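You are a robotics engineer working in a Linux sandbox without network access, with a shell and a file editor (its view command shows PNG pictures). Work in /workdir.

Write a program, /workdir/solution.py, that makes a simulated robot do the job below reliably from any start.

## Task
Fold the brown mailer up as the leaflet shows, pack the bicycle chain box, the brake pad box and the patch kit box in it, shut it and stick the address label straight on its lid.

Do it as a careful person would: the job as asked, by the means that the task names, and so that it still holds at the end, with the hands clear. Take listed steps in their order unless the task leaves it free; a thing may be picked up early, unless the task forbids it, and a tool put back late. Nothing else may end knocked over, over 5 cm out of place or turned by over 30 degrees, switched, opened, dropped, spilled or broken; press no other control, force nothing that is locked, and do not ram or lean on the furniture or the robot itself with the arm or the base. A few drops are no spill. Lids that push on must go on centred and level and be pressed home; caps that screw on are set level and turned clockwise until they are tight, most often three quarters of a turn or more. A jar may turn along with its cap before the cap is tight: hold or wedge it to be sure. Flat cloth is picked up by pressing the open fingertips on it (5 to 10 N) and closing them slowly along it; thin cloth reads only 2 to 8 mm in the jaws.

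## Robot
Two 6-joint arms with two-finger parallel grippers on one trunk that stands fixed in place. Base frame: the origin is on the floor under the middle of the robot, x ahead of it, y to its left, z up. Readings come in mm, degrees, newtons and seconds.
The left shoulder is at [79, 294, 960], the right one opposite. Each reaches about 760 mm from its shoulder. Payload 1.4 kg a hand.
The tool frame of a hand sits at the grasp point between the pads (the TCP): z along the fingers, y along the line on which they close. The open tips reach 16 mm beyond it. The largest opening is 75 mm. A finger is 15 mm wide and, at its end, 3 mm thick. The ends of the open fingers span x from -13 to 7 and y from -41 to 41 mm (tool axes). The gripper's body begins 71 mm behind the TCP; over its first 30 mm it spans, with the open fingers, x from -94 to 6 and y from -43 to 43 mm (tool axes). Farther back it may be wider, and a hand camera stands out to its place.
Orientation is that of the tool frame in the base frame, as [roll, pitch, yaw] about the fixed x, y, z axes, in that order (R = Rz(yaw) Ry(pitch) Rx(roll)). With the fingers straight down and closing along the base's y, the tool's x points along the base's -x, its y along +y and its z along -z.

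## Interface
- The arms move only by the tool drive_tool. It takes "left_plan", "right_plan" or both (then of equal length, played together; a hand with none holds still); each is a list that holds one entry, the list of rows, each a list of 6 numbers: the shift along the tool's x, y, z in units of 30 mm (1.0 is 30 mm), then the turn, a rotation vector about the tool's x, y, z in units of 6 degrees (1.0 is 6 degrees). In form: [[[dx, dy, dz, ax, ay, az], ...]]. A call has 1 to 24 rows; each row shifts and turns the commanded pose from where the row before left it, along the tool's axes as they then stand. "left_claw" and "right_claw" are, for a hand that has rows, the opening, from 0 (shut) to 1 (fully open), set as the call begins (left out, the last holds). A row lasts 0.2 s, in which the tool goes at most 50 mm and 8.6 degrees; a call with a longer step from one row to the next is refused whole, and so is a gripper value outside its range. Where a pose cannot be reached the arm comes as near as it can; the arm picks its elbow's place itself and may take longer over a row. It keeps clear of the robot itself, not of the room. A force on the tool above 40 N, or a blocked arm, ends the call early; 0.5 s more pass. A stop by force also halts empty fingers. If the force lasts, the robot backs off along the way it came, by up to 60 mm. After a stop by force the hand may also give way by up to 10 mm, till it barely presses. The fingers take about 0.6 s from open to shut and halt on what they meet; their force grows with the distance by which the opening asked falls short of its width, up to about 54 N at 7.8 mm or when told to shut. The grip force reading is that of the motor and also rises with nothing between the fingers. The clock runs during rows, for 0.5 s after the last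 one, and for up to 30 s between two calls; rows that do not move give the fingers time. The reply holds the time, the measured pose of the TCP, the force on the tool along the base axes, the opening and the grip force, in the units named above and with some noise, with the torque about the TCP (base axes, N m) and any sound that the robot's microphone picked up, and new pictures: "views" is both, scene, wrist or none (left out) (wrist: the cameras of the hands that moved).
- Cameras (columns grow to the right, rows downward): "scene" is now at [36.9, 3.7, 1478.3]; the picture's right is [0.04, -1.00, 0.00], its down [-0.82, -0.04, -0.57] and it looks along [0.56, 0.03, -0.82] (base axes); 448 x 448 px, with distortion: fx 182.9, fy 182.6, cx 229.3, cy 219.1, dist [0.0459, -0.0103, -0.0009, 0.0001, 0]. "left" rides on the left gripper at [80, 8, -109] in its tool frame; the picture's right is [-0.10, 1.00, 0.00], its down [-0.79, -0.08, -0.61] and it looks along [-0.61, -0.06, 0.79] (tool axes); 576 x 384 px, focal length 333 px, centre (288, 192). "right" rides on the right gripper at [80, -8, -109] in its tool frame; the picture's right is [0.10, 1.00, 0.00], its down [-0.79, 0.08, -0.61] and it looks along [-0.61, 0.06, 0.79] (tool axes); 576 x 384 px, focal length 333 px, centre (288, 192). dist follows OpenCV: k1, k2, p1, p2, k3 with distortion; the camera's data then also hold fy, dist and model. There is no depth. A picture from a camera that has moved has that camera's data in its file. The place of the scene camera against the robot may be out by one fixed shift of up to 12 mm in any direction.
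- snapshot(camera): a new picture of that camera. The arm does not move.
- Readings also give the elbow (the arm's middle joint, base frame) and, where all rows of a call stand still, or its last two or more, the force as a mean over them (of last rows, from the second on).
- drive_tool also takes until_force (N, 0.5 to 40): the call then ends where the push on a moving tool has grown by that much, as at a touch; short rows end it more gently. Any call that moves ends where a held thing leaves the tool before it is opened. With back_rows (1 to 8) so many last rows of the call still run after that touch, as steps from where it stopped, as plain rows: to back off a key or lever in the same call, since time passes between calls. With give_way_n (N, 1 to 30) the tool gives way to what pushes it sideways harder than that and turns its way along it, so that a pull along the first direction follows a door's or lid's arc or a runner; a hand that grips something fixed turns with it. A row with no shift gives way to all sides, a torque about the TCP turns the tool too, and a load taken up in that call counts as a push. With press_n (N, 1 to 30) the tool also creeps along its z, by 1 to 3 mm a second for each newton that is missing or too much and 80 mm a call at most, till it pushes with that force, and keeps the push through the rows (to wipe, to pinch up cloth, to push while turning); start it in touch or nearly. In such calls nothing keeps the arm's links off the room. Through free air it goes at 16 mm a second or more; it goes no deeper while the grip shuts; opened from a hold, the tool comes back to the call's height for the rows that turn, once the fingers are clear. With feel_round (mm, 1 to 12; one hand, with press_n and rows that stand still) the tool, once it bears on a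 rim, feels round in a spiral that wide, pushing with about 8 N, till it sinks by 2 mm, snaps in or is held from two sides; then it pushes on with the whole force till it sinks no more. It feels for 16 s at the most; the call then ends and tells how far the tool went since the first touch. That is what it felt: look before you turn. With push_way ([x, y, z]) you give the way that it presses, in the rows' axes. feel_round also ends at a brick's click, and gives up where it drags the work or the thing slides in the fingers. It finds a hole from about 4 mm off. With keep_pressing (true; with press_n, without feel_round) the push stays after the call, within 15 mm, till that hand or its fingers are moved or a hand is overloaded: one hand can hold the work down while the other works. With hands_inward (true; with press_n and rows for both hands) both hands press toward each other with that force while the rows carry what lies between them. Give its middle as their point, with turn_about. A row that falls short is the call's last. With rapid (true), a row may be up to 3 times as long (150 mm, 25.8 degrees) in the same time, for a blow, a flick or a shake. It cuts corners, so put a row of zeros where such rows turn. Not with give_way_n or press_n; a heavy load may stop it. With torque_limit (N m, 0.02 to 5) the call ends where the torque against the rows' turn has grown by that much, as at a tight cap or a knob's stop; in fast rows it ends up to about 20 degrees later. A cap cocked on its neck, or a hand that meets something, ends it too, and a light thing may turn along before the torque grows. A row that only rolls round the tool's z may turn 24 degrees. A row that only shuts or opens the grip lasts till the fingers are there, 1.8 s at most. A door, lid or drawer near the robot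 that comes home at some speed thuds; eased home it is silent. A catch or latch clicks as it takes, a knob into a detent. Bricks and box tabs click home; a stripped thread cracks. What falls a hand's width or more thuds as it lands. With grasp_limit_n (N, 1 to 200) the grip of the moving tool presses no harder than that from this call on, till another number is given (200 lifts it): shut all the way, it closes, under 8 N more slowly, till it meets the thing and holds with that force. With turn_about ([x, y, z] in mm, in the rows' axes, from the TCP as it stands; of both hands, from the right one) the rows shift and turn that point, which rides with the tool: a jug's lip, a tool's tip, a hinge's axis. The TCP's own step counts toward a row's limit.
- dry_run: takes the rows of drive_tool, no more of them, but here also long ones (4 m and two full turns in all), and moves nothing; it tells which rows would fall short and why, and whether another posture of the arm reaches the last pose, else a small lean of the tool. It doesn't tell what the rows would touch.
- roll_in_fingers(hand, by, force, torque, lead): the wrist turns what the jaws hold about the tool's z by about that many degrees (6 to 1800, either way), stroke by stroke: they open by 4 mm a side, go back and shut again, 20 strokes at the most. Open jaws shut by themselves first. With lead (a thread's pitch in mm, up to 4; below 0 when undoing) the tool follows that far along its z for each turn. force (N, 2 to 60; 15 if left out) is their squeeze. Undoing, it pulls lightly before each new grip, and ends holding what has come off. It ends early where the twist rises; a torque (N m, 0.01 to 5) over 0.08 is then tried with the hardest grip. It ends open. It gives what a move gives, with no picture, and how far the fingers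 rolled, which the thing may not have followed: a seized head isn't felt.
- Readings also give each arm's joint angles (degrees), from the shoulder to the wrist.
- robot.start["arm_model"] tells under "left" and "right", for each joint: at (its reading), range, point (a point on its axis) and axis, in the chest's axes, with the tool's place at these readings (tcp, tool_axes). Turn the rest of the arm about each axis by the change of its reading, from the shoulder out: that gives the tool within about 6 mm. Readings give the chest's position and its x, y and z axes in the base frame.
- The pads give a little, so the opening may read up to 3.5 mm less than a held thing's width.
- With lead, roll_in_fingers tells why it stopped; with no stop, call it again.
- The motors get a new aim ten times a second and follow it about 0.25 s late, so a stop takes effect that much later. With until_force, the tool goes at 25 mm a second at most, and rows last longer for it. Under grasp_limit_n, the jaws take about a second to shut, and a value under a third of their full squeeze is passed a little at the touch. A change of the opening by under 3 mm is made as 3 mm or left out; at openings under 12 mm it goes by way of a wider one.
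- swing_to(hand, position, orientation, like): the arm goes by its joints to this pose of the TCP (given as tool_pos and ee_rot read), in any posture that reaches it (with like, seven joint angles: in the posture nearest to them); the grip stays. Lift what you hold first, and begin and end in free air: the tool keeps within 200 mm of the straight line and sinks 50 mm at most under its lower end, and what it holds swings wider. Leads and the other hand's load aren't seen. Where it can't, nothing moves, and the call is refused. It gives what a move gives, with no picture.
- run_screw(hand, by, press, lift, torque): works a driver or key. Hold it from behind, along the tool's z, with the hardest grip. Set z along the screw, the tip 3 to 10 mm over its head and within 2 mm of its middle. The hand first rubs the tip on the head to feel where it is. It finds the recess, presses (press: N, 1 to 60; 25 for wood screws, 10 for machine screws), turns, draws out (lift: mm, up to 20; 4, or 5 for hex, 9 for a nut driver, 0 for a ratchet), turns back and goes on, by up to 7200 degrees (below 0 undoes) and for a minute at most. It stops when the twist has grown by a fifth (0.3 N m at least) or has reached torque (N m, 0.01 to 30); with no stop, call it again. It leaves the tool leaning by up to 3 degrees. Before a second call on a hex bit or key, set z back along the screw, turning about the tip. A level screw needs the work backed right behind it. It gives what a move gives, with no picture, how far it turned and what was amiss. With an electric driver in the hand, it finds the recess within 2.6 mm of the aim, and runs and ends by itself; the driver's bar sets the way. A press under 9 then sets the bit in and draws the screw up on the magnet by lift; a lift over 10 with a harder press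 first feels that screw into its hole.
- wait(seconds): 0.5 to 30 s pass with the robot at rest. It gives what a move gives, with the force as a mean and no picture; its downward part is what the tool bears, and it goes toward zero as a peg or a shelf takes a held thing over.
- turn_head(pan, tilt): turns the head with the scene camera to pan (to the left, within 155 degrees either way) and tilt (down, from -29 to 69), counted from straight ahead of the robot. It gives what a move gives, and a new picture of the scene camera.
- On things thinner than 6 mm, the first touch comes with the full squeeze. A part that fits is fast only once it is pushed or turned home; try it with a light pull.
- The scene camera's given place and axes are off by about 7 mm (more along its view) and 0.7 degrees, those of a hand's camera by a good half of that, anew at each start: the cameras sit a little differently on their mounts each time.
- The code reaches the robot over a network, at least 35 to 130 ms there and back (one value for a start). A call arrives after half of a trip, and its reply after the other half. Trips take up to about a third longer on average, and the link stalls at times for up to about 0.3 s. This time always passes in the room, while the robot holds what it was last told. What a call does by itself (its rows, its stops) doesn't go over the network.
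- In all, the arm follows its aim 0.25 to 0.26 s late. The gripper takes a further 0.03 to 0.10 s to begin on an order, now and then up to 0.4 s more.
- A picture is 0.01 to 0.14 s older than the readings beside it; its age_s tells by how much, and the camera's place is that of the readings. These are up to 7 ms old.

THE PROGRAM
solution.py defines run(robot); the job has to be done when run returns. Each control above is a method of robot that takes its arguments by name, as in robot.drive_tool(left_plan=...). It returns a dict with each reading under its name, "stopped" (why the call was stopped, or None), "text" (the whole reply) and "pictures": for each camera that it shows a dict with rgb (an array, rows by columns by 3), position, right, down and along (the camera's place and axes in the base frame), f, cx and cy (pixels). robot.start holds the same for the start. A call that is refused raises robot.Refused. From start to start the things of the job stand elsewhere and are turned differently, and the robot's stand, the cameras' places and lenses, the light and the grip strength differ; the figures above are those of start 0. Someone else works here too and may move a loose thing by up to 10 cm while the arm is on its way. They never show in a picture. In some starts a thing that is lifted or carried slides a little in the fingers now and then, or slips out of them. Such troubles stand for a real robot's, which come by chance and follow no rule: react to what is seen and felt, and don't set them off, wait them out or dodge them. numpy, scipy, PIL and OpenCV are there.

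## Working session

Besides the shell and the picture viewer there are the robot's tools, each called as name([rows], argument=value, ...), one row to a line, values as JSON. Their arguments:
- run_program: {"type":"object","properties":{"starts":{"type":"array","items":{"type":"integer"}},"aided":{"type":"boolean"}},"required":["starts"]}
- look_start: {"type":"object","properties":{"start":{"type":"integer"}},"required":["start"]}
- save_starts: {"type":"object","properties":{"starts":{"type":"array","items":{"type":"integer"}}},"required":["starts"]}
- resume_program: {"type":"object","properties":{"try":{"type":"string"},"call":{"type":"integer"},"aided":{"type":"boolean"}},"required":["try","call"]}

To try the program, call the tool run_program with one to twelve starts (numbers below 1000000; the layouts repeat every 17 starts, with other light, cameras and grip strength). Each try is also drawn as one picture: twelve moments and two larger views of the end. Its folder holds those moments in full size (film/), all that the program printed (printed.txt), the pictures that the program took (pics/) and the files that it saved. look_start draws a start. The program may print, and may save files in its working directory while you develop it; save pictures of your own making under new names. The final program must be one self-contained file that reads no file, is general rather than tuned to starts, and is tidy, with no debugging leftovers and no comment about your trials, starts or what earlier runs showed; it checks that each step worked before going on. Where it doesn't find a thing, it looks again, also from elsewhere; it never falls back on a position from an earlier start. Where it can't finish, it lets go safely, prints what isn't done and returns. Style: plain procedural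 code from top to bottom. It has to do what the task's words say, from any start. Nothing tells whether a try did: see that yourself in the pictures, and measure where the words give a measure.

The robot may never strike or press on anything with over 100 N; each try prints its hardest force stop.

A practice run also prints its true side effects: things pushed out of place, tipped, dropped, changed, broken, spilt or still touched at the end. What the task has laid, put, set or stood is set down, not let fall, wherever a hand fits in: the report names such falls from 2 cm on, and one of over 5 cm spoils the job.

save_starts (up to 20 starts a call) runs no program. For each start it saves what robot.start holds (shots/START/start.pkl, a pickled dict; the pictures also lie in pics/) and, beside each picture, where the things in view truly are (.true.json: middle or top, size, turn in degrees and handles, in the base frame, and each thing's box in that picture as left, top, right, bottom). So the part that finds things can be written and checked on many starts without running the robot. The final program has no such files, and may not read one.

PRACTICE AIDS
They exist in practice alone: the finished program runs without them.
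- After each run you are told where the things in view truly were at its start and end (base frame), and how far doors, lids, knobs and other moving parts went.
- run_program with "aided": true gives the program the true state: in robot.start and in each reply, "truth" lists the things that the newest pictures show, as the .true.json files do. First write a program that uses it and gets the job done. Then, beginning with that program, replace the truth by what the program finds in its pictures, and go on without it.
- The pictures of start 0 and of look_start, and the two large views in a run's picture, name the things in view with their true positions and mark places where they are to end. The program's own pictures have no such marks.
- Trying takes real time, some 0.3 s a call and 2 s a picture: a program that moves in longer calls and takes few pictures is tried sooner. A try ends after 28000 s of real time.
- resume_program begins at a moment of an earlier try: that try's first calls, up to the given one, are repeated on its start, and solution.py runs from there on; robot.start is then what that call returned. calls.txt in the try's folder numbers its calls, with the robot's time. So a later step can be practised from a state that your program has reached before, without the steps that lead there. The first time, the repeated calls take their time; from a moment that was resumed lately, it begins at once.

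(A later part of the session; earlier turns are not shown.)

```bash
cd /workdir; ls; wc -l final/*.py dev/hooks.py; cat mk.sh
```

```text
__pycache__
build.sh
dev
dry_all.sh
final
last.sh
mk.sh
outs.sh
pics
runs
shots
solution.py
start0
tmp
  112 final/a_geometry.py
  190 final/b_vision.py
  168 final/c_motion.py
  156 final/d_looking.py
  133 final/e_walls.py
   99 final/f_sides.py
   95 final/g_boxes.py
   63 final/h_lid.py
   25 final/i_label.py
   48 final/j_main.py
   61 dev/hooks.py
 1150 total
cd /workdir; cat final/[a-z]_*.py "$@" dev/hooks.py > solution.py; python3 -m py_compile solution.py
```

```bash
cd /workdir; cat final/a_geometry.py final/c_motion.py
```

```text
"""Folds the brown mailer, packs the three boxes in it, shuts it and sticks the address label on its lid.

Lengths are in mm, angles in degrees and forces in N. A pose is a pair (position, rotation matrix) in the base frame.
The mailer's frame has its origin on the table under the middle of its floor, x to the right, y to the lid and z up.
Points given for one hand use that frame mirrored, so that x always runs out toward that hand's side.
"""
import math
import cv2
import numpy as np
from scipy.ndimage import map_coordinates
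from scipy.optimize import least_squares
from scipy.sparse.csgraph import shortest_path
from scipy.spatial.distance import cdist
from scipy.spatial.transform import Rotation
#: Geometry
X, Y, Z = np.eye(3)
DOWN = np.diag([-1., 1, -1])
TABLE = 750.
CARD = 3.
HANDS = ('left', 'right')
SIDE = {'left': 1, 'right': -1}
OTHER = {'left': 'right', 'right': 'left'}
def cos(a): return math.cos(math.radians(a))
def sin(a): return math.sin(math.radians(a))
def atan(y, x): return math.degrees(math.atan2(y, x))
def norm(v): return float(np.linalg.norm(v))
def unit(v): return np.asarray(v, float)/(norm(v)+1e-12)
def wrap(a, period=360): return (a+period/2) % period-period/2
def cross(a, b): return np.array([a[1]*b[2]-a[2]*b[1], a[2]*b[0]-a[0]*b[2], a[0]*b[1]-a[1]*b[0]])
def rot_x(a): return np.array([[1, 0, 0], [0, cos(a), -sin(a)], [0, sin(a), cos(a)]])
def rot_y(a): return np.array([[cos(a), 0, sin(a)], [0, 1, 0], [-sin(a), 0, cos(a)]])
def rot_z(a): return np.array([[cos(a), -sin(a), 0], [sin(a), cos(a), 0], [0, 0, 1]])
def turn(v):
    """The rotation matrix of a rotation vector in degrees."""
    return cv2.Rodrigues(np.radians(np.asarray(v, float)))[0]
def turn_of(R): return Rotation.from_matrix(R).as_rotvec(degrees=True)
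def between(a, b, share): return a[0]+(b[0]-a[0])*share, a[1]@turn(turn_of(a[1].T@b[1])*share)
def moved(pose, shift): return pose[0]+shift, pose[1]
def backed(pose, distance):
    """The pose drawn back along its fingers."""
    return pose[0]-distance*pose[1][:, 2], pose[1]
#: The arms
JOINT_POINTS = np.array([[60, 300, 919], [80, 300, 960], [80, 300, 1224], [20, 300, 1469], [20, 300, 1543], [20, 300, 1543.]])
JOINT_LOW = np.array([-148, -88, 2, -88, 2, -118.])
JOINT_HIGH = np.array([173, 118, 175, 88, 178, 118.])
JOINT_STIFFNESS = np.array([80, 80, 80, 10.5, 10.5, 10.5])
JOINT_STICTION = np.array([.2, .3, .2, .3, .3, .3])
TIP = np.array([0, 0, 16.])
def chain(hand, q):
    """The tool's pose, and a point on and the direction of each joint axis, for the joint angles q."""
    s = SIDE[hand]; R = np.eye(3); shift = np.zeros(3); points = []; axes = []
    for point, axis, angle in zip(JOINT_POINTS*[1, s, 1], (-s*Z, Y, Y, Y, -s*X, Y), q):
        points.append(R@point+shift); axes.append(R@axis); step = turn(axes[-1]*angle)
        R = step@R; shift = step@(shift-points[-1])+points[-1]
    return (R@[64, 133.7*s, 1543]+shift, R@rot_x(90*s)), np.array(points), np.array(axes)
def forward(hand, q): return chain(hand, q)[0]
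def inverse(hand, pose):
    """The joint angles that reach a pose with the elbow up, or None."""
    p, R = pose; s = SIDE[hand]; wrist = p-166.3*R[:, 2]-44*R[:, 0]-[60, 300*s, 960]
    heading = atan(wrist[1], wrist[0]); fingers = rot_z(-heading)@R[:, 2]
    side = math.degrees(math.acos(np.clip(-s*fingers[1], -1, 1))); pitch = (atan(fingers[0], fingers[2])+72) % 360-72
    out = norm(wrist[:2])-20-74*sin(pitch); up = wrist[2]-74*cos(pitch); upper = 264; fore = math.hypot(60, 245)
    bend = (out**2+up**2-upper**2-fore**2)/(2*upper*fore)
    if abs(bend) > 1: return None
    bend = math.degrees(math.acos(bend)); shoulder = atan(out, up)-atan(fore*sin(bend), upper+fore*cos(bend)); elbow = bend+atan(60, 245)
    rest = (rot_z(heading)@rot_y(pitch)@rot_x(s*(90-side))).T@R
    return np.array([-s*heading, shoulder, elbow, pitch-shoulder-elbow, side, -s*atan(rest[1, 0], rest[0, 0])])
def reach(hand, pose):
    """How many degrees a pose leaves to the nearest joint limit or to the straight arm; negative if out of reach."""
    q = inverse(hand, pose)
    return -99. if q is None else min(*(q-JOINT_LOW), *(JOINT_HIGH-q), (q[2]-14)/2)
def finger_points():
    points = []
    for z in (16, 8, 0, -10, -20, -31, -42, -62):
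        heel = np.interp(-z, [-16, 0, 20, 33, 42], [-6, -19, -47, -70, -95]); thick = np.interp(-z, [-16, 42, 62], [3, 22, 25])
        points += [(x, y, z) for x in np.linspace(heel, 7, max(2, int((7-heel)/14))) for y in (0, thick)]
    return np.array(points)
FINGER = finger_points()
PALM = np.array([(x, y, z) for x in np.linspace(-95, 8, 6) for y in np.linspace(-43, 43, 5) for z in (-62, -90)])
def arm_parts(hand, pose, width):
    """The arm as a list of convex parts from the fingers to the shoulder, each as points and a radius round them."""
    p, R = pose; along = np.linspace(0, 1, 8)[:, None]
    parts = [(FINGER*[1, s, 1]+[0, s*width/2, 0], 0) for s in (-1, 1)]
    parts += [(PALM, 0), ([-44, 0, -100]-90*along*Z, 29), (np.array([[20, 0, -112], [53, 0, -112], [86, 8*SIDE[hand], -118]]), 17)]
    parts = [(p+points@R.T, radius) for points, radius in parts]; q = inverse(hand, pose)
    if q is not None:
        _, joints, axes = chain(hand, q); motor = axes[4]*np.sign(axes[4]@cross(joints[4]-joints[3], axes[3]))
        parts.append((joints[4]+motor*(45+33*along[::7]), 36))
        parts += [(joints[i]+(joints[i+1]-joints[i])*along, radius) for i, radius in ((3, 38), (2, 38), (1, 45))]
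    return parts
#: The mailer's panels: parent, a point on the crease, the crease's axis and the outline on the flat blank
def mirrored(outline): return [(-x, y) for x, y in outline[::-1]]
def symmetric(half): return half+mirrored(half)
def panel_table():
    panels = {'floor': (None, None, None, symmetric([(88.4, -49.2), (88.4, 49.2)])), 'front': ('floor', (0, -49.2), -X, symmetric([(0.1, -93.8), (5, -95.2), (8.7, -99), (10, -104), (85, -104), (85, -49.2)])), 'back': ('floor', (0, 49.2), X, symmetric([(85, 49.2), (85, 104)])), 'lid': ('back', (0, 104), X, symmetric([(80, 104), (77, 107), (77, 199)])), 'tuck': ('lid', (0, 199), X, symmetric([(72.8, 199), (72.8, 226), (70.3, 236), (63.3, 244.3), (50, 248.2)]))}
    for hand in HANDS:
        for name, parent, outline in (('front ear', 'front', [(85, -102), (104.4, -101.2), (130, -86), (130, -56.2), (127.5, -52.7), (85, -52.7)]), ('back ear', 'back', [(85, 52.7), (127.5, 52.7), (130, 56.2), (130, 86), (104.4, 101.2), (85, 102)]), ('wing', 'lid', [(77, 107), (80.3, 107), (90.9, 110.1), (102.2, 117.5), (113.8, 132.1), (123.3, 147.6), (123.3, 176.5), (77, 192)]), ('outer', 'floor', [(88.4, -50.7), (143.6, -50.7), (143.6, 50.7), (88.4, 50.7)]), ('top', hand+' outer', [(143.6, -46.7), (150.3, -46.5), (150.3, 46.5), (143.6, 46.7)]), ('inner', hand+' top', [(150.3, -46.5), (203.8, -44), (203.8, 44), (150.3, 46.5)])):
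            panels[hand+' '+name] = (parent, (-SIDE[hand]*outline[0][0], 0), SIDE[hand]*Y, mirrored(outline) if hand == 'left' else outline)
    return panels
PANELS = panel_table()
NAMES = list(PANELS)
OUTLINES = [np.array([(x, y, 0.) for x, y in panel[3]]) for panel in PANELS.values()]
def panel_poses(place, angles):
    """Rotations and shifts that take each panel from the flat blank to the room.

    place is (x, y, yaw). angles holds each panel's fold; that of the floor is its tilt about the back crease."""
    level = rot_z(place[2]); tilted = level@rot_x(-angles['floor'])
    poses = {'floor': (tilted, np.array([place[0], place[1], TABLE+CARD/2])+(level-tilted)@(49.2*Y))}
    for name in NAMES[1:]:
        parent, point, axis, _ = PANELS[name]; R, t = poses[parent]; fold = turn(axis*(angles[name]+angles['floor']*(name == 'back'))); crease = np.array([*point, 0.])
        poses[name] = (R@fold, R@(crease-fold@crease)+t)
    return np.array([R for R, t in poses.values()]), np.array([t for R, t in poses.values()])
#: What the program knows, kept in S. A hand's errors are six joint offsets, a turn and a shift of its camera, and a shift of its arm
S = {}
BOXES = {'bicycle chain box': (2, (95, 45, 20)), 'brake pad box': (0, (70, 42, 18)), 'patch kit box': (1, (75, 38, 20))}
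LABEL_SIZE = (85, 60, 0)
LABEL_HEIGHT = 825.5
PARK = {hand: (np.array([230, 300.*SIDE[hand], 960]), rot_z(-30*SIDE[hand])@DOWN) for hand in HANDS}
def require(condition, trouble):
    if not condition: raise RuntimeError(trouble)
def joints_for(hand, pose):
    q = inverse(hand, pose); require(q is not None, 'the '+hand+' arm cannot reach there')
    return q
def read_pose(hand): return np.array(S['read'][hand+'_tool_pos'], float), Rotation.from_euler('xyz', S['read'][hand+'_ee_rot'], degrees=True).as_matrix()
def width_of(hand): return S['read'][hand+'_width']
def truly(hand, pose, error=None):
    """Where the hand truly is when it reads this pose."""
    error = S['error'][hand] if error is None else error; q = inverse(hand, pose)
    if q is None: q = np.delete(S['read'][hand+'_joint angles'], 2)
    return moved(forward(hand, q+error[:6]), error[12:])
def reading_for(hand, pose): return forward(hand, joints_for(hand, moved(pose, -S['error'][hand][12:]))-S['error'][hand][:6])
def pose_of(hand): return truly(hand, read_pose(hand))
def aim_of(hand): return truly(hand, S['command'][hand])
def tip_of(hand, tip=TIP):
    p, R = pose_of(hand)
    return p+R@tip
def with_tip(point, R, tip=TIP): return point-R@tip, R
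#: Moving
def drive(commands, claw=None, **options):
    """Sends the hands through lists of commanded poses, one for each row."""
    count = max(len(poses) for poses in commands.values())
    for first in range(0, count, 24):
        call = dict(options); ends = {}
        for hand, poses in commands.items():
            poses = [S['command'][hand]]+(poses+poses[-1:]*count)[first:min(count, first+24)]; ends[hand] = poses[-1]
            call[hand+'_plan'] = [[np.r_[R.T@(b-a)/30, turn_of(R.T@T)/6].tolist() for (a, R), (b, T) in zip(poses, poses[1:])]]
            if claw is not None and first == 0: call[hand+'_claw'] = float(np.clip(claw/75, 0, 1))
        S['read'] = S['robot'].drive_tool(**call); S['command'].update(ends); S['clicks'] += 'click' in S['read']['text']; stopped = S['read']['stopped']
        if stopped:
            S['command'].update({hand: read_pose(hand) for hand in commands})
            require('held thing' in stopped, 'the arm was stopped: '+stopped)
            return drive({hand: rows_through(hand, [truly(hand, poses[-1])], 6, 4) for hand, poses in commands.items()}, claw, **options) if first+24 >= count and count < 6 else None
def rows_through(hand, poses, step, twist):
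    rows = []; last = aim_of(hand)
    for pose in poses:
        count = math.ceil(max(norm(pose[0]-last[0])/step, norm(turn_of(last[1].T@pose[1]))/twist, 1e-6))
        rows += [reading_for(hand, between(last, pose, (i+1)/count)) for i in range(count)]; last = pose
    return rows
def go(hand, *poses, step=25., twist=7., rest=0, claw=None, **options):
    """Moves in straight lines through the poses; claw is the opening in mm."""
    rows = rows_through(hand, poses, step, twist)
    drive({hand: rows+rows[-1:]*rest}, claw, **options)
def grip(hand, claw, rows=2, **options): drive({hand: [S['command'][hand]]*rows}, claw, **options)
def pause(seconds): S['read'] = S['robot'].wait(seconds=seconds)
def settle(hand, pose):
    """Corrects the command until the soft arm rests at the pose."""
    for _ in range(3):
        p, R = pose_of(hand); aim = aim_of(hand)
        if norm(pose[0]-p) < .8: return
        go(hand, (aim[0]+pose[0]-p, pose[1]@R.T@aim[1]))
def sag(hand): return aim_of(hand)[0]-pose_of(hand)[0]
def pushing(hand, pose, force, tip=TIP):
    """The aim that makes the tip, resting at this pose, push with this force."""
    q = joints_for(hand, pose); _, points, axes = chain(hand, q)
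    bend = np.degrees((axes*np.cross((pose[0]+pose[1]@tip-points)/1000, force)).sum(1)/JOINT_STIFFNESS)
    return forward(hand, q+bend+JOINT_STICTION*np.tanh(bend/.2))
def lag(hand): return joints_for(hand, S['command'][hand])-joints_for(hand, read_pose(hand))
def track(hand, *poses, limit=16., **options):
    """Follows the poses one by one, leading each by the lag that the load causes, up to about limit newtons."""
    most = np.array([4, 6, 5, 16, 14, 8])
    for pose in poses:
        share = min(1, limit/(norm(S['read'][hand+'_wrist_force'])+1e-9))
        go(hand, forward(hand, joints_for(hand, pose)+np.clip(lag(hand)*share, -most, most)), **options)
def arrive(hand, pose, within=1.2, tries=5, **options):
    """Pushes on until the tip has reached the pose."""
    for _ in range(tries):
        if norm(tip_of(hand)-pose[0]-pose[1]@TIP) < within: return
        track(hand, pose, rest=1, **options)
def ease(hand, *poses, **options):
    """Goes through the poses while the lead fades."""
    lead = lag(hand)
    go(hand, *[forward(hand, joints_for(hand, pose)+lead*(1-(i+1)/len(poses))) for i, pose in enumerate(poses)], **options)
def relax(hand):
    """Takes the command back to where the hand is, so that it does not jump when it lets go."""
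    go(hand, pose_of(hand), step=10, rest=1)
def withdraw(hand, distance): go(hand, backed(aim_of(hand), distance))
#: Keeping clear of things. A block is a rotation, a middle and half its size
def block(place, size, base=TABLE, offset=0.):
    R = rot_z(place[2])
    return R, np.array([place[0], place[1], base+size[2]/2])+offset*R[:, 1], np.array(size)/2
def mailer_blocks():
    return [(R, R@(outline.max(0)+outline.min(0))/2+t, np.ptp(outline, axis=0)/2+Z*CARD/2) for R, t, outline in zip(*panel_poses(S['place'], S['angles']), OUTLINES)]
def fixed_blocks():
    """The table, the room beside and behind it, the robot's trunk and the label's dispenser."""
    front, right, left = S['table']
    blocks = [block((front+350, (left+right)/2, 0), (700, 950, 100), TABLE-100), block((front+580, (left+right)/2, 0), (200, 950, 400)), block((600, left+250, 0), (1200, 300, 280)), block((0, 0, 0), (160, 160, 1500), 0)]
    if 'label' in S['things']: blocks += [block(S['things']['label'], (124, 122, 77), offset=53), block(S['things']['label'], (85, 60, 4), LABEL_HEIGHT-2)]
    return blocks
def box_blocks(but=None): return [block(place, BOXES[name][1]) for name, place in S['things'].items() if name in BOXES and name != but]
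def surroundings(but=None): return fixed_blocks()+box_blocks(but)+(mailer_blocks() if S['place'] is not None else [])
def beads(hand, pose, width):
    """The arm and what it carries as points and their radii."""
    parts = arm_parts(hand, pose, width)+[(pose[0]+S['load'][hand]@pose[1].T, 0)]
    return np.vstack([points for points, radius in parts]), np.concatenate([[radius]*len(points) for points, radius in parts])
def other_arm(hand): return beads(OTHER[hand], pose_of(OTHER[hand]), width_of(OTHER[hand]))
def distance_to(blocks, points, radii=0):
    R, middle, half = map(np.array, zip(*blocks)); beyond = abs((points-middle[:, None])@R)-half[:, None]
    return (np.linalg.norm(beyond.clip(0), axis=2)+beyond.max(2).clip(None, 0)-radii).min()
def gap_between(a, b):
    """The room between two sets of beads, with a margin round the arms' links."""
    (points, radii), (others, other_radii) = a, b
    return (cdist(points, others)-(radii+13*(radii > 30))[:, None]-(other_radii+13*(other_radii > 30))).min()
def joint_path(hand, a, b, step, twist):
    """The poses after a on the way to b, with all joints turning evenly."""
    coarse = [forward(hand, a+(b-a)*share) for share in np.linspace(0, 1, 7)]
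    count = math.ceil(6*max(max(norm(q[0]-p[0])/step, norm(turn_of(p[1].T@q[1]))/twist, 1e-3) for p, q in zip(coarse, coarse[1:])))
    return [forward(hand, a+(b-a)*(i+1)/count) for i in range(count)]
def route(hand, goal, width):
    """Joint angles to pass on the way to the goal, chosen to keep clear of everything known."""
    blocks = surroundings(); other = other_arm(hand)
    def cost(a, b):
        arms = [beads(hand, pose, width) for pose in joint_path(hand, a, b, 22, 9)]
        room = np.array([min(distance_to(blocks, *arm), gap_between(arm, other)+4) for arm in arms])
        return (1+np.exp((14-room.clip(-25))/4)).sum(), room.min()
    start = aim_of(hand); ends = [joints_for(hand, start), joints_for(hand, goal)]
    if cost(*ends)[1] > 18: return ends
    out = np.array([-50, 60*SIDE[hand], 50]); middle = between(start, goal, .5)
    vias = [via for pose in (start, goal) for via in (backed(pose, 60), moved(pose, 70*Z), moved(pose, out))]+[moved(middle, 110*Z), moved(middle, 2*out), PARK[hand]]
    nodes = ends+[inverse(hand, via) for via in vias if reach(hand, via) > 2]; costs = np.zeros((len(nodes), len(nodes)))
    for i, j in zip(*np.triu_indices(len(nodes), 1)): costs[i, j] = cost(nodes[i], nodes[j])[0]+2
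    before = shortest_path(costs, directed=False, indices=1, return_predecessors=True)[1]; path = [0]
    while path[-1] != 1: path.append(before[path[-1]])
    LOG('route', hand, path, min(cost(nodes[i], nodes[j])[1] for i, j in zip(path, path[1:])))
    return [nodes[i] for i in path]
def travel(hand, goal, claw=None):
    """Moves through free air to the goal. The opening is set on the way or, where there is no room for that, at the goal."""
    early = claw is not None and distance_to(surroundings(), *beads(hand, aim_of(hand), claw)) > 25
    nodes = route(hand, goal, claw if early else width_of(hand)); rows = []
    for a, b in zip(nodes, nodes[1:]):
        rows += [reading_for(hand, pose) for pose in joint_path(hand, a, b, 36, 7.5)]; rows.append(rows[-1])
    if early: drive({hand: rows}, claw, grasp_limit_n=200)
    else: drive({hand: rows})
    if claw is not None and abs(claw-width_of(hand)) > 1.5: grip(hand, claw, 3, grasp_limit_n=200)
def park(*hands):
    """Moves the hands out of the way, and makes sure that the robot holds the command that the program thinks it has."""
    for hand in hands:
        if norm(aim_of(hand)[0]-PARK[hand][0]) > 8: travel(hand, PARK[hand])
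        if norm(sag(hand)) > 14 or norm(turn_of(pose_of(hand)[1].T@aim_of(hand)[1])) > 4:
            p, R = S['command'][hand]; LOG('resync', hand, sag(hand))
            S['read'] = S['robot'].swing_to(hand=hand, position=p.tolist(), orientation=Rotation.from_matrix(R).as_euler('xyz', degrees=True).tolist())
#: Poses in the mailer's frame, mirrored for the hand
def axes_for(hand, place=None): return rot_z((S['place'] if place is None else place)[2])*[-SIDE[hand], 1, 1]
def way(hand, v): return axes_for(hand)@np.asarray(v, float)
def spot(hand, point): return np.array([*S['place'][:2], TABLE])+way(hand, point)
def put(hand, point, R, tip=TIP): return with_tip(spot(hand, point), R, tip)
def got(hand, tip=TIP): return (tip_of(hand, tip)-spot(hand, 0*Z))@axes_for(hand)
def facing(hand, fingers, camera):
    """The orientation with the fingers along one direction and the camera on the side of another."""
    z = unit(way(hand, fingers)); y = unit(cross(z, way(hand, camera)))
    return np.array([cross(y, z), y, z]).T
def leaning(hand, yaw, out=0., near=0.):
    """Fingers down, the camera to the front (yaw 0) or outward (yaw 90); then the hand leans outward and to the front."""
    lean = turn([near, out, 0])
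    return facing(hand, lean@-Z, lean@[sin(yaw), -cos(yaw), 0])
def finger(hand, R, width, side):
    """The tip, in the tool's frame, of the finger that lies on this side."""
    return TIP+Y*np.sign(R[:, 1]@way(hand, side))*(width/2+1.7)
def nose(hand, R, ahead):
    """The part of the shut fingertips that is foremost in this direction."""
    return TIP+[7, 3, 0]*np.tanh(3*way(hand, ahead)@R)
```

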